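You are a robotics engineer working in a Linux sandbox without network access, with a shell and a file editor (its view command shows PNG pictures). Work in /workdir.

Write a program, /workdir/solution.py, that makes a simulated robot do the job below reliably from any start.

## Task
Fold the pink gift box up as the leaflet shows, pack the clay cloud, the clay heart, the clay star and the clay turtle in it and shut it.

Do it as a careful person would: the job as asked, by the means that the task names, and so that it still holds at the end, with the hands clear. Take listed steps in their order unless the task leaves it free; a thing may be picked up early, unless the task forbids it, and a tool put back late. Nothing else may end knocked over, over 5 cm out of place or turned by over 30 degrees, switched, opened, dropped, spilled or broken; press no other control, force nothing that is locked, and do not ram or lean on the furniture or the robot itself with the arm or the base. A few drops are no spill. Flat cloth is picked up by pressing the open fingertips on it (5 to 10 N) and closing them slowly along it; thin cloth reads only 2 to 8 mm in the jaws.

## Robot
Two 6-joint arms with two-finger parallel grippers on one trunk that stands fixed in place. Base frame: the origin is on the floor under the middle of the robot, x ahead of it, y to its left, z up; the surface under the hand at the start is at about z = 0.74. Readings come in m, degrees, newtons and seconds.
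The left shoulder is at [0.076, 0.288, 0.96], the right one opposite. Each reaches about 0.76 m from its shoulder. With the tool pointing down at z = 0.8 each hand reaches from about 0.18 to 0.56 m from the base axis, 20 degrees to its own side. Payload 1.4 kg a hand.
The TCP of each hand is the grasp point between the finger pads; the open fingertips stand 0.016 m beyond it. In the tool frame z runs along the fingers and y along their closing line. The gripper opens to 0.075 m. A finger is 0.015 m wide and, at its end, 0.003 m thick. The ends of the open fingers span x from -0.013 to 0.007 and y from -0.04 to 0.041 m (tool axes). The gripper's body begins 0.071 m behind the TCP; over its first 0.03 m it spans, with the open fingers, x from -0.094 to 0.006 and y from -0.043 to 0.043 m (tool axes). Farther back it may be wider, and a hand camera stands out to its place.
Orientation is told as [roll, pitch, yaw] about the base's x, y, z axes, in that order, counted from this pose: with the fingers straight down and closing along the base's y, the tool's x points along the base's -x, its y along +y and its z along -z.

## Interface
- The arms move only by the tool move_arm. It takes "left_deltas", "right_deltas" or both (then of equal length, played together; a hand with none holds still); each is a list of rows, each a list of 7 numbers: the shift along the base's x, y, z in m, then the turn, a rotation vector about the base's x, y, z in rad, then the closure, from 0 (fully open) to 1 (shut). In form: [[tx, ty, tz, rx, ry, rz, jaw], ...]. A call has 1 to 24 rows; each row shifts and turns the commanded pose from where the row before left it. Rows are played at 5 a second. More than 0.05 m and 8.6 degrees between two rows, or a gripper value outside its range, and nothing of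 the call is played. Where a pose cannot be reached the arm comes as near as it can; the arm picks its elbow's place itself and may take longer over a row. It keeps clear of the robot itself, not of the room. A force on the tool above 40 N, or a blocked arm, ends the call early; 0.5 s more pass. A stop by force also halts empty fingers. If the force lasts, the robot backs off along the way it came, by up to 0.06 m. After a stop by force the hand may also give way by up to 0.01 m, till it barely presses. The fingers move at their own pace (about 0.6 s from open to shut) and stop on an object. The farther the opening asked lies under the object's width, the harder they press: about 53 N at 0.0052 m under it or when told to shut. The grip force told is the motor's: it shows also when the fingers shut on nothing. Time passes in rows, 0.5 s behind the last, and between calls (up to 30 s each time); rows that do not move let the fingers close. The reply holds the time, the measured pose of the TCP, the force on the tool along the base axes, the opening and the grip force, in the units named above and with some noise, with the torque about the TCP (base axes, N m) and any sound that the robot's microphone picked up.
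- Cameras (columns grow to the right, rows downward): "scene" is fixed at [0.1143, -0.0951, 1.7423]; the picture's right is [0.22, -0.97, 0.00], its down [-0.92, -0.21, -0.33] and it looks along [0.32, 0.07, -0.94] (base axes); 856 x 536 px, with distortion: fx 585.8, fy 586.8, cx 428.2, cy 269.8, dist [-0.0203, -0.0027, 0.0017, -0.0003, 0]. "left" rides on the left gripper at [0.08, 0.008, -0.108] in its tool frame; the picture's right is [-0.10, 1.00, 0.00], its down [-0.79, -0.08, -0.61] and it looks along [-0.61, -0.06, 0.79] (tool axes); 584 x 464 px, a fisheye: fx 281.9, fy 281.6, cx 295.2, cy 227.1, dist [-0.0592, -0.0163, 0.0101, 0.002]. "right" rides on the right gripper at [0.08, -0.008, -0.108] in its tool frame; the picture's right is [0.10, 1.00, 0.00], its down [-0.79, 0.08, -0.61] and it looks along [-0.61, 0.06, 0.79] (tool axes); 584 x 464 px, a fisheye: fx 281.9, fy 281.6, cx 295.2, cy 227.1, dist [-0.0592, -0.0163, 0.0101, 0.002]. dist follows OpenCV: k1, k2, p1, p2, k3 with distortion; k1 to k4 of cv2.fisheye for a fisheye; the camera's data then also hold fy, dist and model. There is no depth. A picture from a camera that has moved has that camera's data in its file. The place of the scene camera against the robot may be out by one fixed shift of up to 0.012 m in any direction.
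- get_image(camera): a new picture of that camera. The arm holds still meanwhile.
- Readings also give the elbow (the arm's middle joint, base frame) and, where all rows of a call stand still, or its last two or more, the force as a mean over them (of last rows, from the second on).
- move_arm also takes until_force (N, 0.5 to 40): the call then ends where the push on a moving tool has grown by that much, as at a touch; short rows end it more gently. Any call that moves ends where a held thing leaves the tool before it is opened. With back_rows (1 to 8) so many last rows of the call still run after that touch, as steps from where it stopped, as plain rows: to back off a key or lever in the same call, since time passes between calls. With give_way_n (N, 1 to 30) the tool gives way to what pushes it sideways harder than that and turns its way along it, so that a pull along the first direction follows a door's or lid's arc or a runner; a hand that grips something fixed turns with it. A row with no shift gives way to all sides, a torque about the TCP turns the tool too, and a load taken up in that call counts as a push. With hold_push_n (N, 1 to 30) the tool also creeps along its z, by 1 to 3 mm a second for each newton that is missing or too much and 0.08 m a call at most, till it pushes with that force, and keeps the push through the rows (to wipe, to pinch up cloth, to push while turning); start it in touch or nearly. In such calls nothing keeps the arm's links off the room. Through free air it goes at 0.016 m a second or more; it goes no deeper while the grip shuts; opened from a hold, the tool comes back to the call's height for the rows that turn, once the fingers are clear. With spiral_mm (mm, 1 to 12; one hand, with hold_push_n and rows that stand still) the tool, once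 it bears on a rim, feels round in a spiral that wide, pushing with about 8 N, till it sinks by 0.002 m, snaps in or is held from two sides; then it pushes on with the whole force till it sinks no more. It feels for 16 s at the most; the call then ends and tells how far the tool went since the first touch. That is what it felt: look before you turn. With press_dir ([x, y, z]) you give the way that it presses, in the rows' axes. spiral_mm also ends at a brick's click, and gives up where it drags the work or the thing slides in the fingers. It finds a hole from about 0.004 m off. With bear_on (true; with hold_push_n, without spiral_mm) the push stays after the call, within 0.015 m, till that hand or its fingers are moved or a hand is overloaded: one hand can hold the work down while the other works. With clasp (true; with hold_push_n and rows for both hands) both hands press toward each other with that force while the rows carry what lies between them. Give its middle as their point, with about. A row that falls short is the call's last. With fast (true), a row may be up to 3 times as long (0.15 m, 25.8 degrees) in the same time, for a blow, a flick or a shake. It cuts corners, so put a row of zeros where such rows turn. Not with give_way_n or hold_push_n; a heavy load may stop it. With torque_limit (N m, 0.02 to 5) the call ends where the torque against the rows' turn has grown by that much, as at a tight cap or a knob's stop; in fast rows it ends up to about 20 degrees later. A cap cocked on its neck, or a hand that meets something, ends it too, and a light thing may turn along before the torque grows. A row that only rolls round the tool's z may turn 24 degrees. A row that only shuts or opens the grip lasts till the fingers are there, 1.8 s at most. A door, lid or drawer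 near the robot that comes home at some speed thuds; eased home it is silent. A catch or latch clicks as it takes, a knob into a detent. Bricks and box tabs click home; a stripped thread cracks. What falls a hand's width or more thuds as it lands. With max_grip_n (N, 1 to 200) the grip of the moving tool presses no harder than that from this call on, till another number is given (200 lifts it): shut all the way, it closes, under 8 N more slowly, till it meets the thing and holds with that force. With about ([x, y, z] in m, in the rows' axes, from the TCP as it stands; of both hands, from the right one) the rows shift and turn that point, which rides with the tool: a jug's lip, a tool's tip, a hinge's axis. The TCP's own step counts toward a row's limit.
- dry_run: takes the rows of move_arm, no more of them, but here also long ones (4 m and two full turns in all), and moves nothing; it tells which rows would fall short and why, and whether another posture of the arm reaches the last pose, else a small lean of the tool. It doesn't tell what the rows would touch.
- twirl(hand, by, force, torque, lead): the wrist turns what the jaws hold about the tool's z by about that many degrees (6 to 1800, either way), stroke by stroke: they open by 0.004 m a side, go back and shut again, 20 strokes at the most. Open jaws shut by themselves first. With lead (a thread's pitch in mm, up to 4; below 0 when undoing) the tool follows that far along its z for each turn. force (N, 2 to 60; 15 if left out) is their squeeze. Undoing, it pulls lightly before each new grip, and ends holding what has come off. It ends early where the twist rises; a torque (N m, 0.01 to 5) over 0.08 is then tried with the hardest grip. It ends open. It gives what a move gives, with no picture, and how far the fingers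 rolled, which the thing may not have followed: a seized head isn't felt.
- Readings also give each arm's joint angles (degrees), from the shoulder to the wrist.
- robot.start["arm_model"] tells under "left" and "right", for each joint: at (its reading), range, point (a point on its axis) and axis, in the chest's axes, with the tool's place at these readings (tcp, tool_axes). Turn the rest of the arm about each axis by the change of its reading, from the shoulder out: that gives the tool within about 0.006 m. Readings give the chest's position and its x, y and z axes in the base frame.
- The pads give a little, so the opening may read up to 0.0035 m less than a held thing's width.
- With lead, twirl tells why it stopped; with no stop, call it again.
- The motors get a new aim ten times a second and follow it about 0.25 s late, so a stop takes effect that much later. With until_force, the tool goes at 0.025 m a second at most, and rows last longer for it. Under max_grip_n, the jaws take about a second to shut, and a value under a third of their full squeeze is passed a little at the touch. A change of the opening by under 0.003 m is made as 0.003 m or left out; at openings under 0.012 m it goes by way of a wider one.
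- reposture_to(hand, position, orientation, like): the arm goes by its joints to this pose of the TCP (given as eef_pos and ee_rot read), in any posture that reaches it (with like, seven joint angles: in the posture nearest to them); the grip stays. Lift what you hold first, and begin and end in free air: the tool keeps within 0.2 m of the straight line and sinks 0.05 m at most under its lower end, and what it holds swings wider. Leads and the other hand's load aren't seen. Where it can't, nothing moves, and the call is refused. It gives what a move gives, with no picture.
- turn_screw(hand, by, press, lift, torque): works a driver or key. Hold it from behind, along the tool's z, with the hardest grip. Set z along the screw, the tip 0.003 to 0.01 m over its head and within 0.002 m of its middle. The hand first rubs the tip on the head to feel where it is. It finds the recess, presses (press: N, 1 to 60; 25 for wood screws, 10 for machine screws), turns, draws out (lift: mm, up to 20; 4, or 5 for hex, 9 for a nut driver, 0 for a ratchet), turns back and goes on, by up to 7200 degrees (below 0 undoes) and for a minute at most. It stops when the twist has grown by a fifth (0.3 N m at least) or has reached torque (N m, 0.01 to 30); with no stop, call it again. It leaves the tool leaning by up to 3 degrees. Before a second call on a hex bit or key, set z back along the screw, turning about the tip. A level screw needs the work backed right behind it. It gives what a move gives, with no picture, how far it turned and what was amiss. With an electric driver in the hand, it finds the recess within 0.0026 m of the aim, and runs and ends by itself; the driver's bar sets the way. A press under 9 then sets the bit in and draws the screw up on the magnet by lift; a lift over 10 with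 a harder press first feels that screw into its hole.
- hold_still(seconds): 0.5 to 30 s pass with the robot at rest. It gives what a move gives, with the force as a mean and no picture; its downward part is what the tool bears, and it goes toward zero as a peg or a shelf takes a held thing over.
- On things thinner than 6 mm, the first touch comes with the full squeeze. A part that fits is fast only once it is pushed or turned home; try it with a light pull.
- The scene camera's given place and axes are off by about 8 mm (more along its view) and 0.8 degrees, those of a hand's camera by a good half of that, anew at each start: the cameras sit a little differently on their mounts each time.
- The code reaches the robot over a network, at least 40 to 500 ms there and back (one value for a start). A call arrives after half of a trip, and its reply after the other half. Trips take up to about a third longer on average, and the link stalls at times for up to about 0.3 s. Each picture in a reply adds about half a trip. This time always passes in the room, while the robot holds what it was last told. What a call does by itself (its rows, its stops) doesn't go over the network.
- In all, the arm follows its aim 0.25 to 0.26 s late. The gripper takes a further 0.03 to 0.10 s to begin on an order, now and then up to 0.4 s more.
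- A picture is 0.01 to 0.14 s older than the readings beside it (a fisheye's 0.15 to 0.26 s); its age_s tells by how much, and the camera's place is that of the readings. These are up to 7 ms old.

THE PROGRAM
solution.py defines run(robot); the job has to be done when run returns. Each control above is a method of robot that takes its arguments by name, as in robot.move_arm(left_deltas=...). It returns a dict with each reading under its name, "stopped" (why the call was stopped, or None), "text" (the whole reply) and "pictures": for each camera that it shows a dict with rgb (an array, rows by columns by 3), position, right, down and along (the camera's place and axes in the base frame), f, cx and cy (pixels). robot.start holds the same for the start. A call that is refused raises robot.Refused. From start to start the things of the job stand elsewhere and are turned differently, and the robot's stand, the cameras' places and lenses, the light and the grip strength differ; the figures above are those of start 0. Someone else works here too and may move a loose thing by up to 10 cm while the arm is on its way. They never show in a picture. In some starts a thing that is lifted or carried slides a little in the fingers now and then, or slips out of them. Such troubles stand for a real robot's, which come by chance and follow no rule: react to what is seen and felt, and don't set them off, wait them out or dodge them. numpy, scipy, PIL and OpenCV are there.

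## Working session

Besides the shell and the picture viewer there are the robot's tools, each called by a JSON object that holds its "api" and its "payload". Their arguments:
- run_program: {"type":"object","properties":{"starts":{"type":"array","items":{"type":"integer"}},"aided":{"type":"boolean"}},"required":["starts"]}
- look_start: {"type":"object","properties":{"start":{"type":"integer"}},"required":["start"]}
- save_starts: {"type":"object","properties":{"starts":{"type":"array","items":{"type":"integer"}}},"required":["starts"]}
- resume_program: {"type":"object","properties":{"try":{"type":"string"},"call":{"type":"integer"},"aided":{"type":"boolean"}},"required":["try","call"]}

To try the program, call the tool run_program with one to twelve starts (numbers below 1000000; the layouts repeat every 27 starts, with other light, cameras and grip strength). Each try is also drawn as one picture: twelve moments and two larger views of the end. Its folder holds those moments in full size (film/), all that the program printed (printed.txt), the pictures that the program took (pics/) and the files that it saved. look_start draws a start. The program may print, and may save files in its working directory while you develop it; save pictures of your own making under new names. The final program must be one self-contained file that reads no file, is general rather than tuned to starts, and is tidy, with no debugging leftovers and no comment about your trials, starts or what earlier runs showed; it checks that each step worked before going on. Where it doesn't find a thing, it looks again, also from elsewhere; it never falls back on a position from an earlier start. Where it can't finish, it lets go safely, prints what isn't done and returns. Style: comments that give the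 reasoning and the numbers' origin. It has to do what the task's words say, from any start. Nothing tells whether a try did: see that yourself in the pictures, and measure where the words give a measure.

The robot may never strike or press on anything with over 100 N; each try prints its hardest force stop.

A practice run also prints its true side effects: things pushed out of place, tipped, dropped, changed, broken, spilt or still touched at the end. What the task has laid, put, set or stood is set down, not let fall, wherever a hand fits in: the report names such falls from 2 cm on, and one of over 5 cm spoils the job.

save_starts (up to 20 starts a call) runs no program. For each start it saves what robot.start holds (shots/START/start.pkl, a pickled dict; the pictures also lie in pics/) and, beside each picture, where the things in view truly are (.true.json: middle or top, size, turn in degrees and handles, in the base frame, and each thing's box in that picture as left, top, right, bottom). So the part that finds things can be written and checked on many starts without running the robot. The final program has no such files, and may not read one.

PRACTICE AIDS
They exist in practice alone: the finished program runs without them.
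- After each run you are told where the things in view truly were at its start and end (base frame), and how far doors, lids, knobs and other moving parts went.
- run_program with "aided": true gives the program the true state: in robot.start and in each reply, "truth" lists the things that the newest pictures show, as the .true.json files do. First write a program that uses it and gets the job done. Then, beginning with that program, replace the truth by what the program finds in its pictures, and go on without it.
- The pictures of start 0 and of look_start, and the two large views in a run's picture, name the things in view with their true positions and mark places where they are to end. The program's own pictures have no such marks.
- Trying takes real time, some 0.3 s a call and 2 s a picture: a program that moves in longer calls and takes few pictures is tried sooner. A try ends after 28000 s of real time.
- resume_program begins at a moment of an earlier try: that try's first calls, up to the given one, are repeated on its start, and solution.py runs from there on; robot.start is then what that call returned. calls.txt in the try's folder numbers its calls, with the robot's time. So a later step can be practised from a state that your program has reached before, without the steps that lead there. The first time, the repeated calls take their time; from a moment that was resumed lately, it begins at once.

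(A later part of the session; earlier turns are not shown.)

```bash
            return stance.aim(apply(axes, np.array([out, 0, -CARD / 2 - 0.002 - off])), min(swing - 32, 85), 0,
                              force * axes[:3, 2], 0)

        def guarding(lean, u, z, force=0.0):
            return Aim(upright([u, 0, z], 0, lean) @ shift([0.009, 0, 0]), force * AHEAD, TIP - [0.009, 0, 0], 0.04)

        ways = []
        for arm, facing, lean in itertools.product(self.arms, (1, -1), (10, 25, 38)):
            stance = Stance("back", facing, lean)
            ways.append(Way(arm, [pushing(stance, swing).tool for swing in swings], shapes, 0, ["lid"], stance=stance))
        guards = [Way(arm, [guarding(lean, -0.085, 0.04).tool] * 4 + [guarding(lean, -0.066, 0.07).tool,
                      guarding(lean, -0.11, 0.07).tool], shapes, 0.04, NAMES, lean=lean)
                  for arm in self.arms for lean in (58, 64)]
        way, guard, frame = self.choose(ways, guards)
        arm, stance = way.arm, way.stance
        self.bring(frame)
        self.let_go()

        def guard_at(*arguments):
            return self.on_card(guarding(guard.lean, *arguments))

        self.hover(guard.arm, guarding(guard.lean, -0.11, 0.045).tool, 0.04)
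        self.hover(arm, pushing(stance, first, off=0.005).tool, 0)
        self.move({guard.arm: guard_at(-0.084, 0.04)})
        path = np.arange(first, 151, 5)
        pushes = np.interp(path, [first + 15, 88, 95, 150], [0, 2.5, 4.2, 3])
        self.move({arm: [self.on_card(pushing(stance, swing, push)) for swing, push in zip(path, pushes)],
                   guard.arm: [guard_at(-0.084, 0.04, max(0, push * sincos(swing)[0] - 1.5))
                               for swing, push in zip(path, pushes)]}, step=0.008)
        force = self.steer(arm, self.on_card(pushing(stance, 150)), arm.force)
        self.move({guard.arm: [guard_at(-0.092, 0.045), guard_at(-0.092, 0.072), guard_at(-0.078, 0.072)]})
        force = self.steer(arm, self.on_card(pushing(stance, 159)), force)
        self.move({guard.arm: guard_at(-0.066, 0.07, 1)}, step=0.004)
        force = self.steer(arm, self.on_card(pushing(stance, 168)), force)
        self.move({guard.arm: guard_at(-0.11, 0.07)})
        self.steer(arm, self.on_card(pushing(stance, 178)), force, 12)
        self.move({arm: self.on_card(pushing(stance, 179, 14))}, rest=2)
        self.wait(DWELL)
        self.lift_off(arm)
        self.believe(lid_at(shape, 178).at(self.card.frame))
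        self.look(guard.arm)
E
cat > dev/x_truth.py <<'E'


class Figure:
    def __init__(s,place,radius=.022,yaw=0): s.place,s.radius,s.yaw=np.array(place,float),radius,yaw
TRUE_={'front wall':'front','wall top':'rim','inner wall':'inner','back wall':'back','lid flap':'flap','left lid wing':'left wing','right lid wing':'right wing'}
LEAF={0:(.60,.06,.58,.5),1:(.54,.1,.65,.5),2:(.64,.16,.66,.56),3:(.65,-.21,1.05,-.21),4:(.45,.22,.53,.6),5:(.59,.22,.66,.6),6:(.61,-.01,.69,.42),7:(.65,.16,.66,.56),8:(.65,.14,.66,.54),9:(.59,.12,.6,.52),10:(.65,.14,.68,.54),11:(.55,.08,.58,.48),12:(.57,.09,.57,.49),13:(.53,.14,.6,.54),14:(.61,.04,.66,.44),15:(.65,.14,.65,.54),16:(.57,.16,.55,.56),17:(.59,.02,.58,.42),18:(.65,.08,.62,.48),19:(.57,.16,.54,.56),20:(.65,.14,.62,.54),21:(.55,.06,.58,.46),22:(.63,.02,.6,.42),23:(.59,.06,.56,.46),24:(.63,.06,.68,.46),25:(.61,.04,.58,.44),26:(.57,-.04,.52,.36)}
class Sight(Rig):
    def __init__(s,robot):
        super().__init__(robot); s.card=None; s.figures={}; s.read(robot.start['truth'])
        a,b=np.array(LEAF[getattr(robot,'layout',19)]).reshape(2,2); d=unit(b-a); n=np.array([d[1],-d[0]])
        s.leaflet=((a+b)/2+n*.05,np.array([d,n]),np.array([norm(b-a)/2+.015,.065]))
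    def from_leaflet(s,points):
        c,A,h=s.leaflet; return norm(np.maximum(np.abs((points[...,:2]-c)@A.T)-h,0))
    def read(s,T):
        ang=dict(s.card.angles) if s.card else {}; F=s.card.frame if s.card else None
        for t in T:
            n=t['name']
            if n=='pink gift box' and t['tilt']<4: F=pose(about(UP,t['yaw']+90),[t['centre'][0],t['centre'][1],0.74])
            elif n.startswith('clay'): s.figures[n[5:]]=Figure(t['centre'],.022,t['yaw'])
            elif 'now' in t: ang[TRUE_.get(n[14:],n[14:])]=t['now']
        s.card=Card(F,ang)
    def believe(s,card,spread=.003): s.card=card
    def look(s,*arms):
        for a in arms: s.read(s.robot.get_image(camera=a.name)['truth'])
E
python - <<'E'
s=open('/workdir/dev/twin.py').read()
s=s.replace('about("z",','about(UP,').replace("about('z',","about(UP,").replace("about('y',","about(LEFT,")
s=s.replace("np.array([s.ch[h].torques(q,tcp,e) for e in np.eye(3)])","s.ch[h].jacobian(q,tcp).T")
s=s.replace("pose(s.cmd","pose(s.cmd").replace("s.rng=rng=","s.layout=n%27; s.rng=rng=")
s=s.replace("""q=np.degrees(d.qpos[s.ja]); s.deep=np.maximum(s.deep,abs(q)); w=np.maximum(14,8+(1-s.keep)*s.deep); s.p=np.clip(s.p,q-w,q+w); k=s.M/np.radians(w); p=s.p.copy()""",
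"""q=np.degrees(d.qpos[s.ja]); s.deep=np.maximum(s.deep,abs(s.p)); w=13+.52*s.deep; s.p+=(np.clip(s.p,q-w,q+w)-s.p)*.005/1.52; s.p=np.clip(s.p,q-w*1.3,q+w*1.3); k=s.M/np.radians(w); p=s.p.copy()""")
s=s.replace("s.deep[i]=(rest+8)/.6*(rest>0)","s.deep[i]=rest").replace(".27*stiff",".24*stiff")
s=s.replace("if sp<-3.5 and (np.minimum(q-s.ch[h].low,s.ch[h].high-q).min()<-.01)","if sp<-3.5 or (np.minimum(q-s.ch[h].low,s.ch[h].high-q).min()<-.02)")
s=s.replace("s.run(min(seconds,1)); s.d.time+=max(0,seconds-1); return s.reply()","s.run(min(seconds,7)); s.d.time+=max(0,seconds-7); s.film.append((s.calls,s.d.qpos.copy())); return s.reply()")
s=s.replace("fmu=1.0","fmu=.62")
open('/workdir/dev/twin.py','w').write(s)
E
cat > dev/tw.py <<'E'
import time,sys,traceback
exec(open('/workdir/dev/twin.py').read())
for _f in ('src/c_arm.py','dev/x_truth.py','src/e_work.py','src/f_steps.py'): exec(compile(open('/workdir/'+_f).read(),_f,'exec'))
np.set_printoptions(suppress=True,linewidth=200,precision=3)
FAR={'cloud':(.22,.42,0),'heart':(.28,.42,0),'star':(.34,.42,0),'turtle':(.40,.42,0)}
def short(k): return ''.join(w[0] for w in k.split()) if ' ' in k else k
_choose=Worker.choose
def choose(s,ways,helps=(),stay=False):
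    t=time.time(); w,h,f=_choose(s,ways,helps,stay)
    m=[round(float(s.margins(x,f[None])[0]),2) for x in (w,h) if x]+[round(s.joint_margin([w,h] if h else [w],w.shapes,f),2)]
    print('    choose',w.arm.name,flat_place(f),'margins',m,'cost %.2f'%w.cost,h and (h.wall,round(h.cost,2)),'%.1fs'%(time.time()-t)); return w,h,f
Worker.choose=choose
def state(W): return ' '.join('%s=%.0f'%(short(k),a) for k,a in W.angles().items() if abs(a)>3)
def steps(J):
    other=lambda: min(SIDES,key=J.card.angles.get)
    return [('side1',J.first_side),('side2',lambda:J.side(other()))]+[(short(n),lambda n=n,t=t:J.ear(n,t)) for n,t in (('left back ear',152),('left front ear',142),('right front ear',142),('right back ear',152))]+[('front',J.front),('back',J.back)]+[(short(n),lambda n=n,t=t:J.lid_flap(n,t)) for n,t in (('left wing',143),('right wing',143),('flap',150))]+[('shut',J.shut)]
def play(W,J,first=0,last=99):
    for k,f in steps(J)[first:last+1]:
        c=W.calls
        try: f()
        except Exception as e: print(k,'FAILED',repr(e) if isinstance(e,Trouble) else traceback.format_exc(),traceback.extract_tb(e.__traceback__)[2:],state(W),W.contacts()); return False
        finally: print('%-6s %d-%d t=%.0f'%(k,c,W.calls,W.d.time),flat_place(W.frame()),state(W),W.hits or ''); W.hits={}
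    return True
E
cat > dev/u3.py <<'E'
exec(open('/workdir/dev/tw.py').read())
n=int(sys.argv[1]); W=Twin(n,figs=FAR,err=.5); J=Folder(W); t0=time.time()
play(W,J,0,int(sys.argv[2]) if len(sys.argv)>2 else 99); print('wall',time.time()-t0); W.sheet('pics/w.jpg',calls=range(W.calls-25,W.calls+1))
E
python dev/u3.py 19 1
```

```text
    choose left [ 0.35   0.018 -3.   ] margins [1.0, 1.0, 1] cost 0.20 (None, 0.06) 0.6s
    choose left [  0.36   0.02 -20.  ] margins [1.0, 1] cost 0.00 None 0.3s
side1 FAILED Trouble('the left hand has no hold of the card') [<FrameSummary file src/f_steps.py, line 137 in fold_side>, <FrameSummary file src/e_work.py, line 299 in bring>, <FrameSummary file src/e_work.py, line 237 in check_grip>] ls=47 {'left side|left finger1': np.float64(56.5), 'left side|left finger-1': np.float64(55.0)}
side1  0-24 t=45 [  0.356   0.025 -19.511] ls=47 
wall 10.281898498535156
```

```bash
cd /workdir; ls; wc -l src/*.py dev/tw.py dev/twin.py dev/x_truth.py dev/u3.py
```

```text
__pycache__
dev
old
pics
runs
shots
solution.py
src
start0
  178 src/a_base.py
  116 src/b_card.py
  266 src/c_arm.py
  315 src/e_work.py
  376 src/f_steps.py
   23 dev/tw.py
  154 dev/twin.py
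   24 dev/x_truth.py
    3 dev/u3.py
 1455 total
```

```bash
cd /workdir; cat src/a_base.py src/b_card.py
```

```text
import itertools
import cv2
import numpy as np
from scipy.spatial.distance import cdist
from scipy.spatial.transform import Rotation

# ---------------------------------------------------------------------------
# Geometry. Lengths are in m, poses are 4 x 4 matrices; most functions also
# take whole arrays of them.
# ---------------------------------------------------------------------------
AHEAD, LEFT, UP = np.eye(3)
TOOL_DOWN = np.diag([-1.0, 1.0, -1.0])  # the tool's axes at roll = pitch = yaw = 0


class Trouble(Exception):
    """A step cannot go on as planned."""


def turn(rotvec):
    return cv2.Rodrigues(np.asarray(rotvec, float))[0]


def rotvec(matrix):
    return Rotation.from_matrix(matrix).as_rotvec()


def about(axis, degrees):
    return Rotation.from_rotvec(np.multiply.outer(np.radians(degrees), axis)).as_matrix()


def pose(rotation, position=(0, 0, 0)):
    out = np.zeros(np.broadcast_shapes(np.shape(rotation)[:-2], np.shape(position)[:-1]) + (4, 4))
    out[..., :3, :3], out[..., :3, 3], out[..., 3, 3] = rotation, position, 1
    return out


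def shift(vector):
    return pose(np.eye(3), vector)


def inverse(frame):
    return np.linalg.inv(frame)


def apply(frame, points):
    if np.ndim(points) == 1:
        return frame[..., :3, :3] @ points + frame[..., :3, 3]
    return points @ np.swapaxes(frame[..., :3, :3], -1, -2) + frame[..., None, :3, 3]


def hinge(point, axis, degrees):
    rotation = turn(np.radians(degrees) * np.asarray(axis))
    return pose(rotation, point - rotation @ point)


def between(a, b, share):
    return pose(turn(share * rotvec(b[:3, :3] @ a[:3, :3].T)) @ a[:3, :3],
                a[:3, 3] + share * (b[:3, 3] - a[:3, 3]))


def gap(a, b):
    """Shift and turn, in the common axes, that lead from pose a to pose b."""
    return np.concatenate([b[:3, 3] - a[:3, 3], rotvec(b[:3, :3] @ a[:3, :3].T)])


def norm(vector):
    return np.linalg.norm(vector, axis=-1)


def unit(vector):
    return np.asarray(vector, float) / norm(vector)[..., None]


def dot(a, b):
    return (a * b).sum(-1)


def sincos(degrees):
    return np.sin(np.radians(degrees)), np.cos(np.radians(degrees))


class Chain:
    """One arm: a yaw joint, three pitch joints in one upright plane, a wrist yaw and a roll."""
    REAL = [0, 1, 3, 4, 5, 6]  # the third of the seven readings belongs to no joint

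    def __init__(self, model, chest):
        at = np.radians(model["at"])[self.REAL]
        points = np.array(model["point"])[self.REAL] + chest
        self.low, self.high = np.radians(model["range"])[self.REAL].T
        self.foot = points[0] * [1, 1, 0]
        # The axes of the last two joints meet in the wrist's centre.
        axes = unit(np.array(model["axis"])[self.REAL])
        wrist = points[4] + axes[4] * ((points[5] - points[4]) @ axes[4])
        self.wrist = np.array(model["tool_axes"]) @ (wrist - chest - model["tcp"])
        # Places in the arm's plane are complex numbers: outward + i * upward.
        flat = [(p - self.foot) @ (np.cross(axes[1], UP) + 1j * UP) for p in (*points[1:4], wrist)]
        self.shoulder = flat[0]
        self.links = np.diff(flat) * np.exp(1j * np.cumsum(at[1:4]))

    def forward(self, joints):
        """The tool's pose; shoulder, elbow, wrist joint and wrist centre; the joints' axes."""
        sin, cos = np.sin(joints)[..., None], np.cos(joints)[..., None]
        out = cos[..., 0, :] * AHEAD + sin[..., 0, :] * LEFT
        across = cos[..., 0, :] * LEFT - sin[..., 0, :] * AHEAD
        pitches = np.exp(-1j * np.cumsum(joints[..., 1:4], -1))
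        flat = self.shoulder + (self.links * pitches) @ np.triu(np.ones((3, 4)), 1)
        points = self.foot + flat.real[..., None] * out[..., None, :] + flat.imag[..., None] * UP
        fifth = pitches[..., 2:].real * out + pitches[..., 2:].imag * UP
        straight = pitches[..., 2:].real * UP - pitches[..., 2:].imag * out
        z = straight * sin[..., 4, :] + across * cos[..., 4, :]
        side = straight * cos[..., 4, :] - across * sin[..., 4, :]
        rotation = np.stack([cos[..., 5, :] * fifth - sin[..., 5, :] * side,
                             -sin[..., 5, :] * fifth - cos[..., 5, :] * side, z], -1)
        tool = pose(rotation, points[..., 3, :] - rotation @ self.wrist)
        return tool, points, np.stack([UP + 0 * z, across, across, across, fifth, z], -2)

    def solve(self, tool):
        """The joints for a pose, and the degrees that the elbow has to spare before it is straight."""
        wrist = apply(tool, self.wrist) - self.foot
        yaw = np.arctan2(wrist[..., 1], wrist[..., 0])
        level = (tool[..., 0, :3] + 1j * tool[..., 1, :3]) * np.exp(-1j * yaw)[..., None]
        out, across, up = level.real, level.imag, tool[..., 2, :3]  # of the tool's three axes
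        pitch = np.pi - np.arctan2(out[..., 2], -up[..., 2])
        fifth = np.cos(pitch)[..., None] * out - np.sin(pitch)[..., None] * up  # in tool axes
        span = norm(wrist[..., :2]) + 1j * wrist[..., 2] - self.links[2] * np.exp(-1j * pitch) - self.shoulder
        upper, lower = np.abs(self.links[:2])
        cosine = (abs(span) ** 2 - upper ** 2 - lower ** 2) / (2 * upper * lower)
        bend = np.arccos(np.clip(cosine, -1, 1))
        rise = np.angle(span) + np.angle(upper + lower * np.exp(1j * bend))
        second = np.angle(self.links[0]) - rise
        third = np.angle(self.links[1]) - (rise - bend) - second
        joints = np.stack([yaw, second, third, pitch - second - third, np.arccos(np.clip(across[..., 2], -1, 1)),
                           np.arctan2(-fifth[..., 1], fifth[..., 0])], -1)
        return joints, np.degrees(2 * (0.97 - cosine))

    def jacobian(self, joints, point):
        """How a point of the tool moves with each joint (6 x 3); times a force, the motors' torques."""
        _, points, axes = self.forward(joints)
        return np.cross(axes, point - np.array([self.foot, *points, points[3]]))


class View:
    """One picture with its lens; frame is the camera's pose as told."""

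    def __init__(self, picture):
        self.rgb = picture["rgb"]
        axes = np.array([picture["right"], picture["down"], picture["along"]], float).T
        self.frame = pose(Rotation.from_matrix(axes).as_matrix(), picture["position"])
        self.focal = np.array([picture["f"], picture.get("fy", picture["f"])])
        self.centre = np.array([picture["cx"], picture["cy"]])
        self.fisheye = picture.get("model") == "fisheye"
        self.dist = np.append(picture.get("dist", []), np.zeros(5))[:5]

    def project(self, points):
        """Pixels of points given in the camera's axes."""
        k = self.dist
        xy, z = points[..., :2], points[..., 2]
        if self.fisheye:
            r = np.maximum(np.hypot(xy[..., 0], xy[..., 1]), 1e-9)
            t = np.minimum(np.arctan2(r, z), 1.5)
            s = t * t
            flat = xy * (t * (1 + s * (k[0] + s * (k[1] + s * (k[2] + s * k[3])))) / r)[..., None]
        else:
            a, b = np.moveaxis(np.clip(xy / np.maximum(z, 1e-3)[..., None], -1.8, 1.8), -1, 0)
            s = a * a + b * b
            radial = 1 + s * (k[0] + s * (k[1] + s * k[4]))
            flat = np.stack([a * radial + 2 * k[2] * a * b + k[3] * (s + 2 * a * a),
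                             b * radial + k[2] * (s + 2 * b * b) + 2 * k[3] * a * b], -1)
        return flat * self.focal + self.centre

    def rays(self, pixels):
        """Unit rays, in the camera's axes, through these pixels."""
        flat = ((np.asarray(pixels, float) - self.centre) / self.focal).reshape(-1, 1, 2)
        if self.fisheye:
            flat = cv2.fisheye.undistortPoints(flat, np.eye(3), self.dist[:4])
        else:
            flat = cv2.undistortPoints(flat, np.eye(3), self.dist)
        return unit(np.column_stack([flat[:, 0], np.ones(len(flat))]))


# ---------------------------------------------------------------------------
# The card. Its own axes: origin on the table under the middle of the box's
# floor, x toward the lid, y to the left, z up. The cut is given in mm, as
# measured on rectified pictures of the flat blank.
# ---------------------------------------------------------------------------
TABLE = 0.74
CARD = 0.0028  # thickness


def mirrored(half):
    return half + [(x, -y) for x, y in half[::-1]]


def cut():
    """Each panel: parent, the middle of its crease, the way it lies from there, outline."""
    panels = {
        "floor": (None, (0, 0), (1, 0), mirrored([(81.5, 76.5), (-81.5, 76.5)])),
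        "front": ("floor", (-81.5, 0), (-1, 0), mirrored([(-81.5, 77.7), (-132.5, 77.7)])),
        "rim": ("front", (-132.5, 0), (-1, 0), mirrored([(-132.5, 73.5), (-139.5, 73.5)])),
        "inner": ("rim", (-139.5, 0), (-1, 0), mirrored(
            [(-139.5, 73.5), (-187.8, 70.5), (-187.8, 59), (-190.6, 57.5), (-190.6, 25.5), (-187.8, 24)])),
        "back": ("floor", (81.5, 0), (1, 0), mirrored([(132.5, 77.7), (81.5, 77.7)])),
        "lid": ("back", (132.5, 0), (1, 0), mirrored([(286, 73), (132.5, 73)])),
        "flap": ("lid", (286, 0), (1, 0), mirrored([(329.5, 56), (286, 67)])),
    }
    for name, s in (("left", 1), ("right", -1)):
        def side(outline):
            return [(x, s * y) for x, y in outline][::s]
        panels[name + " side"] = ("floor", (0, s * 76.5), (0, s), side(
            [(79, 76.5), (79, 127.8), (-79, 127.8), (-79, 76.5)]))
        panels[name + " front ear"] = (name + " side", (-78, s * 102.5), (-1, 0), side(
            [(-79, 79), (-79, 126), (-118, 126), (-137.5, 116), (-137.5, 79)]))
        panels[name + " back ear"] = (name + " side", (78, s * 102.5), (1, 0), side(
            [(136.5, 80), (136.5, 116), (117, 126), (79, 126), (79, 80)]))
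        panels[name + " wing"] = ("lid", (209, s * 71.8), (0, s), side(
            [(278.8, 73), (263.7, 115.2), (187, 115), (172, 109), (158, 100), (145, 88), (139, 73)]))
    return panels


class Panel:
    def __init__(self, parent, crease, outward, outline):
        self.parent = parent
        self.crease = np.array([crease[0] / 1000, crease[1] / 1000, CARD / 2])
        self.outward = np.array([*outward, 0.0])
        self.axis = np.cross(self.outward, UP)  # a positive angle folds the panel up
        # Crease axes: x outward, y along the crease, z to the box's inside.
        self.axes = pose(np.column_stack([self.outward, -self.axis, UP]), self.crease)
        self.outline = np.array(outline) / 1000  # anticlockwise
        # The convex hull as eight half planes (normal, offset); some come twice.
        hull = cv2.convexHull(self.outline.astype("float32"))[:, 0].astype(float)
        normals = unit((np.roll(hull, -1, 0) - hull)[:, ::-1] * [1, -1])
        self.bounds = np.resize(np.column_stack([normals, dot(normals, hull)]), (8, 3))
        rim = np.vstack([np.linspace(a, b, 1 + int(norm(b - a) / 0.03), endpoint=False)
                         for a, b in zip(hull, np.roll(hull, -1, 0))])
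        self.rim = np.column_stack([rim, np.zeros(len(rim))])

    def holds(self, points):
        """Which of these points of the flat blank lie on this panel."""
        x, y = points[..., 0, None], points[..., 1, None]
        (ax, ay), (bx, by) = self.outline.T, np.roll(self.outline, -1, 0).T
        crossed = ((ay > y) != (by > y)) & (x < ax + (y - ay) * (bx - ax) / (by - ay + 1e-12))
        return crossed.sum(-1) % 2 == 1


PANELS = {name: Panel(*data) for name, data in cut().items()}
NAMES = list(PANELS)
FOLDS = NAMES[1:]
BOUNDS = np.array([panel.bounds.T for panel in PANELS.values()])


def kept(deepest):
    """The angle at which a crease rests after it was held for some seconds at this angle.

    Measured: it is elastic for 13 degrees, and springs back by half a degree more for each degree it keeps.
    """
    return max(0.0, (deepest - 13) / 1.52)


class Card:
    """The floor's pose and every crease's angle in degrees."""

    def __init__(self, frame, angles=None):
        self.frame = frame
        self.angles = dict.fromkeys(FOLDS, 0.0) | (angles or {})
        self.frames = {"floor": frame}  # for each panel, from the flat blank to where it now is
        for name in FOLDS:
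            panel = PANELS[name]
            self.frames[name] = self.frames[panel.parent] @ hinge(panel.crease, panel.axis, self.angles[name])
        self.into = inverse(np.array(list(self.frames.values())))

    def bent(self, angles):
        return Card(self.frame, self.angles | angles)

    def at(self, frame):
        return Card(frame, self.angles)

    def toward(self, other, share):
        return Card(between(self.frame, other.frame, share),
                    {name: angle + share * (other.angles[name] - angle) for name, angle in self.angles.items()})

    def axes(self, name):
        """The crease axes of a panel as they have turned with it."""
        return self.frames[name] @ PANELS[name].axes

    def rims(self):
        return np.vstack([apply(self.frames[name], panel.rim) for name, panel in PANELS.items()])

    def clearance(self, balls, ignore=()):
        """How far these balls (x, y, z, radius) are from the card."""
        heeded = [name not in ignore for name in NAMES]
        local = apply(self.into[heeded], balls[:, :3])
        beside = (local[..., :2] @ BOUNDS[heeded, :2] - BOUNDS[heeded, 2:]).max(-1, initial=0)
        over = np.maximum(np.abs(local[..., 2] - CARD / 2) - CARD / 2, 0)
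        return (np.hypot(beside, over) - balls[:, 3]).min(initial=1)
```

```bash
cd /workdir; cat src/c_arm.py
```

```text
# ---------------------------------------------------------------------------
# The arms
# ---------------------------------------------------------------------------
OPEN = 0.075
TIP = np.array([0.0, 0.0, 0.016])  # between the fingers' ends, in tool axes
GAINS = np.array([80, 80, 80, 10, 10, 10.0])  # N m per rad by which a joint yields
LAG = np.radians([0.3, 0.55, 0.55, 0.4, 0.42, 0.38])  # how far friction keeps a joint behind
STAND = (0.18, 0.93)  # the plate that the arms stand on ends at this x and lies under this z
# The parts of a hand that stick out most, as balls: camera, the body's corners, motor, wrist, fingertips.
BULK = np.array([(0.085, 0, -0.112, 0.022), *[(x, y, -0.086, 0.016) for x in (-0.08, -0.008) for y in (-0.028, 0.028)],
                 (-0.044, 0, -0.14, 0.034), (-0.044, 0, -0.185, 0.042), (0, 0, -0.02, 0.01)])


def hand_balls(opening, tool=np.eye(4)):
    """The gripper as balls (x, y, z, radius)."""
    balls = []
    for depth in (0.001, 0.012, 0.026, 0.042, 0.06, 0.076):
        # A finger is a pyramid: its back slants by 45 degrees, its outer face by 16.
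        radius = 0.0015 + 0.145 * depth
        for x in np.linspace(0.006 - radius, radius - 0.009 - depth, 2 + int(depth / 0.018)):
            balls += [(x, s * (opening / 2 + radius), TIP[2] - depth, radius) for s in (1, -1)]
    balls += [(x, y, -0.086, 0.016) for x in (-0.08, -0.056, -0.032, -0.008) for y in (-0.028, 0, 0.028)]
    balls += [(-0.044, 0, z, 0.034) for z in (-0.115, -0.14, -0.166)]  # the motor
    balls += [(x, 0, -0.115, 0.01) for x in (0, 0.02, 0.04, 0.06)] + [BULK[0]]  # the camera on its stalk
    return moved(np.array(balls), tool)


def moved(balls, frame):
    return np.column_stack([apply(frame, balls[:, :3]), balls[:, 3]])


def apart(balls, others):
    return (cdist(balls[:, :3], others[:, :3]) - balls[:, 3:] - others[:, 3]).min(initial=1)


def from_stand(points):
    return np.maximum(points[..., 0] - STAND[0], points[..., 2] - STAND[1])


def backed(tool, distance):
    return tool @ shift([0, 0, -distance])


class Aim:
    """A pose of the tool, the force that a point of it is to put on the world there, and the jaws' opening."""

    def __init__(self, tool, force=(0, 0, 0), point=TIP, opening=None):
        self.tool, self.force, self.point = tool, np.array(force, float), np.array(point, float)
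        self.opening = opening

    def toward(self, other, share):
        opening = None if other.opening is None else self.opening + share * (other.opening - self.opening)
        return Aim(between(self.tool, other.tool, share), self.force + share * (other.force - self.force),
                   other.point, opening)

    def within(self, frame):
        """This aim, which was given in the axes of a frame."""
        return Aim(frame @ self.tool, frame[:3, :3] @ self.force, self.point, self.opening)

    def pushing(self, force):
        return Aim(self.tool, force, self.point, self.opening)


class Arm:
    def __init__(self, name, start):
        self.name = name
        self.side = 1 if name == "left" else -1
        self.chain = Chain(start["arm_model"][name], np.array(start["chest position"]))
        self.offsets = np.zeros(6)  # true joints minus read joints
        self.trim = np.zeros(6)  # what the command needs besides, as learnt from the readings
        self.note(start)
        self.mount = inverse(self.reading) @ View(start["pictures"][name]).frame
        self.wanted_opening = OPEN
        self.restart()

    def note(self, reply):
        angles = Rotation.from_euler("xyz", reply[self.name + "_ee_rot"], degrees=True)
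        self.reading = pose(angles.as_matrix() @ TOOL_DOWN, reply[self.name + "_eef_pos"])
        self.joints = self.chain.solve(self.reading)[0]
        self.opening = reply[self.name + "_opening"]

    def restart(self):
        """After a stop the robot counts the next rows from where the tool stands."""
        self.command = self.reading
        self.goal = self.loaded = self.joints
        self.way = np.zeros(6)
        self.force, self.point = np.zeros(3), TIP

    @property
    def tool(self):
        return self.chain.forward(self.joints + self.offsets)[0]

    @property
    def aim(self):
        return Aim(self.chain.forward(self.goal + self.offsets)[0], self.force, self.point, self.wanted_opening)

    def solve(self, tool):
        """True joints for a pose, and the degrees to spare; the robot limits the joints as it reads them."""
        joints, spare = self.chain.solve(tool)
        read = joints - self.offsets
        room = np.minimum(np.minimum(joints, read) - self.chain.low, self.chain.high - np.maximum(joints, read))
        return joints, np.minimum(spare, np.degrees(room.min(-1)))

    def spare(self, tool):
        return self.solve(tool)[1]

    def command_for(self, aim):
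        """The pose to ask for: beyond the aim by what the soft joints yield and their friction takes."""
        joints = self.chain.solve(aim.tool)[0]
        self.goal, self.force, self.point = joints - self.offsets, aim.force, aim.point
        if aim.opening is not None:
            self.wanted_opening = aim.opening
        loaded = self.goal + self.chain.jacobian(joints, apply(aim.tool, aim.point)) @ aim.force / GAINS
        self.way = np.clip(self.way + (loaded - self.loaded) / np.radians(0.25), -1, 1)
        self.loaded = loaded
        return self.chain.forward(np.clip(loaded + self.trim + LAG * self.way, self.chain.low, self.chain.high))[0]

    def balls(self, joints=None, hand=None):
        """The whole arm as balls, at these true joints or where it was sent."""
        tool, (shoulder, elbow, wrist, centre), _ = self.chain.forward(
            self.goal + self.offsets if joints is None else joints)
        links = np.vstack([np.linspace(shoulder, elbow, 5)[2:], np.linspace(elbow, wrist, 6)[1:],
                           (wrist + centre) / 2])
        return np.vstack([moved(hand_balls(self.wanted_opening) if hand is None else hand, tool),
                          np.column_stack([links, np.full(len(links), 0.042)])])


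def route(arm, end, clearance, margin=0.02):
    """Joint waypoints to the end; near its ends a route may be as tight as they are."""
    chain, start = arm.chain, arm.goal + arm.offsets
    ends = [(joints, clearance(joints)) for joints in (start, end)]
    levers = np.array([0.45, 0.45, 0.4, 0.25, 0.2, 0.12])  # m of the hand's way for each rad

    def length(*path):
        return norm(np.diff(path, axis=0) * levers).sum()

    def free(a, b):
        count = int(length(a, b) / 0.012) + 1
        for share in sorted(np.arange(1, count + 1) / count, key=lambda share: abs(share - 0.5)):
            joints = a + share * (b - a)
            if clearance(joints) < min(margin, *(tight - 0.002 + 0.15 * length(joints, q) for q, tight in ends)):
                return False
        return True

    def exits(joints):
        """The pose itself, and places straight back from it or above it that can be had freely."""
        tool = chain.forward(joints)[0]
        found = [[joints]]
        for way in (UP, -tool[:3, 2]):
            path = [joints]
            for distance in (0.02, 0.05, 0.09, 0.14):
                farther, spare = arm.solve(shift(way * distance) @ tool)
                if spare < 3 or not free(path[-1], farther):
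                    break
                path = path + [farther]
                found.append(path)
        return found

    outs, ins = exits(start), [path[::-1] for path in exits(end)]
    for out, back in sorted(itertools.product(outs, ins), key=lambda pair: length(*pair[0], *pair[1])):
        if free(out[-1], back[0]):
            return out + back
    chance = np.random.default_rng(0)
    for attempt in range(900):
        out, back = outs[chance.integers(len(outs))], ins[chance.integers(len(ins))]
        via = (out[-1] + back[0]) / 2 + chance.normal(size=6) * (0.03 + attempt / 6000) / levers
        if arm.spare(chain.forward(via)[0]) > 5 and (via > chain.low).all() and (via < chain.high).all() \
                and clearance(via) > margin and free(out[-1], via) and free(via, back[0]):
            return out + [via] + back
    raise Trouble(f"no free way for the {arm.name} arm")


class Rig:
    """Both arms, moved by aims in the true base frame."""

    def __init__(self, robot):
        self.robot = robot
        self.left, self.right = self.arms = Arm("left", robot.start), Arm("right", robot.start)
        self.heard = ""

    def other(self, arm):
        return self.right if arm is self.left else self.left

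    def move(self, paths, step=0.012, rest=0, **options):
        """Takes each arm through its aims, in step with the other; step is the way per row in m."""
        paths = {arm: aims if isinstance(aims, list) else [aims] for arm, aims in paths.items()}
        for arm, aims in paths.items():
            if arm.spare(np.array([aim.tool for aim in aims])).min() < -3:
                raise Trouble(f"the {arm.name} hand cannot reach that far")
        rows = {arm: [] for arm in paths}
        for number in range(max(map(len, paths.values()))):
            legs = {arm: (arm.aim, aims[min(number, len(aims) - 1)]) for arm, aims in paths.items()}
            count = 1 + int(max(max(norm(gap(a.tool, b.tool) * [1, 1, 1, 0.15, 0.15, 0.15]) / step,
                                    norm(b.force - a.force) / 8) for a, b in legs.values()))
            for share in np.arange(1, count + 1) / count:
                self.add_rows(rows, {arm: arm.command_for(a.toward(b, share)) for arm, (a, b) in legs.items()})
        for _ in range(rest):
            self.add_rows(rows, {arm: arm.command for arm in paths})
        self.play(rows, options)

    @staticmethod
    def add_rows(rows, commands):
        deltas = {arm: gap(arm.command, command) for arm, command in commands.items()}
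        # A row may be 0.05 m and 0.15 rad long.
        count = 1 + int(max(max(norm(d[:3]) / 0.049, norm(d[3:]) / 0.148) for d in deltas.values()))
        for arm, delta in deltas.items():
            rows[arm] += [[*map(float, delta / count), float(np.clip(1 - arm.wanted_opening / OPEN, 0, 1))]] * count
            arm.command = commands[arm]

    def play(self, rows, options):
        total = len(next(iter(rows.values())))
        size = -(-total // -(-total // 24))
        for first in range(0, total, size):
            try:
                reply = self.robot.move_arm(
                    **{arm.name + "_deltas": rows[arm][first:first + size] for arm in rows}, **options)
                why = reply["stopped"] or next((key for key in reply if "out of reach" in key), None)
            except self.robot.Refused as refusal:
                reply, why = self.robot.hold_still(seconds=0.5), str(refusal)
            self.note(reply)
            if why:
                for arm in rows:
                    arm.restart()
                raise Trouble(why)

    def note(self, reply):
        self.heard += reply.get("heard") or ""
        for arm in self.arms:
            arm.note(reply)

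    def wait(self, seconds):
        self.note(self.robot.hold_still(seconds=seconds))

    def settle(self, arm, within=0.0015):
        """In free air: brings the fingertips nearer to their aim than friction left them."""
        for _ in range(3):
            if norm(apply(arm.tool, TIP) - apply(arm.aim.tool, TIP)) < within:
                return
            miss = np.clip(arm.goal - arm.joints, -0.02, 0.02)
            arm.way = np.where(np.abs(miss) > np.radians(0.15), np.sign(miss), arm.way)
            arm.trim = np.clip(arm.trim + miss, -0.03, 0.03)
            self.move({arm: arm.aim}, rest=1)

    def jaws(self, arm, opening, **options):
        arm.wanted_opening = opening
        self.move({arm: arm.aim}, rest=3, **options)

    def steer(self, arm, aim, force, most=8.0):
        """Takes a fingertip to its aim against a load, by pushing harder while it lags; gives the force it took."""
        for _ in range(3):
            try:
                self.move({arm: aim.pushing(force)}, step=0.008)
            except Trouble as trouble:
                # Card that slides between the fingers counts for the robot as a lost load.
                if "left the tool" not in str(trouble):
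                    raise
            place = apply(aim.tool, aim.point)
            miss = place - apply(arm.tool, aim.point)
            if norm(miss) < 0.002:
                break
            levers = arm.chain.jacobian(arm.joints + arm.offsets, place)
            force = force + 0.7 * np.linalg.solve(levers.T / GAINS @ levers, miss)
            force *= min(1, most / norm(force))
        return force
```

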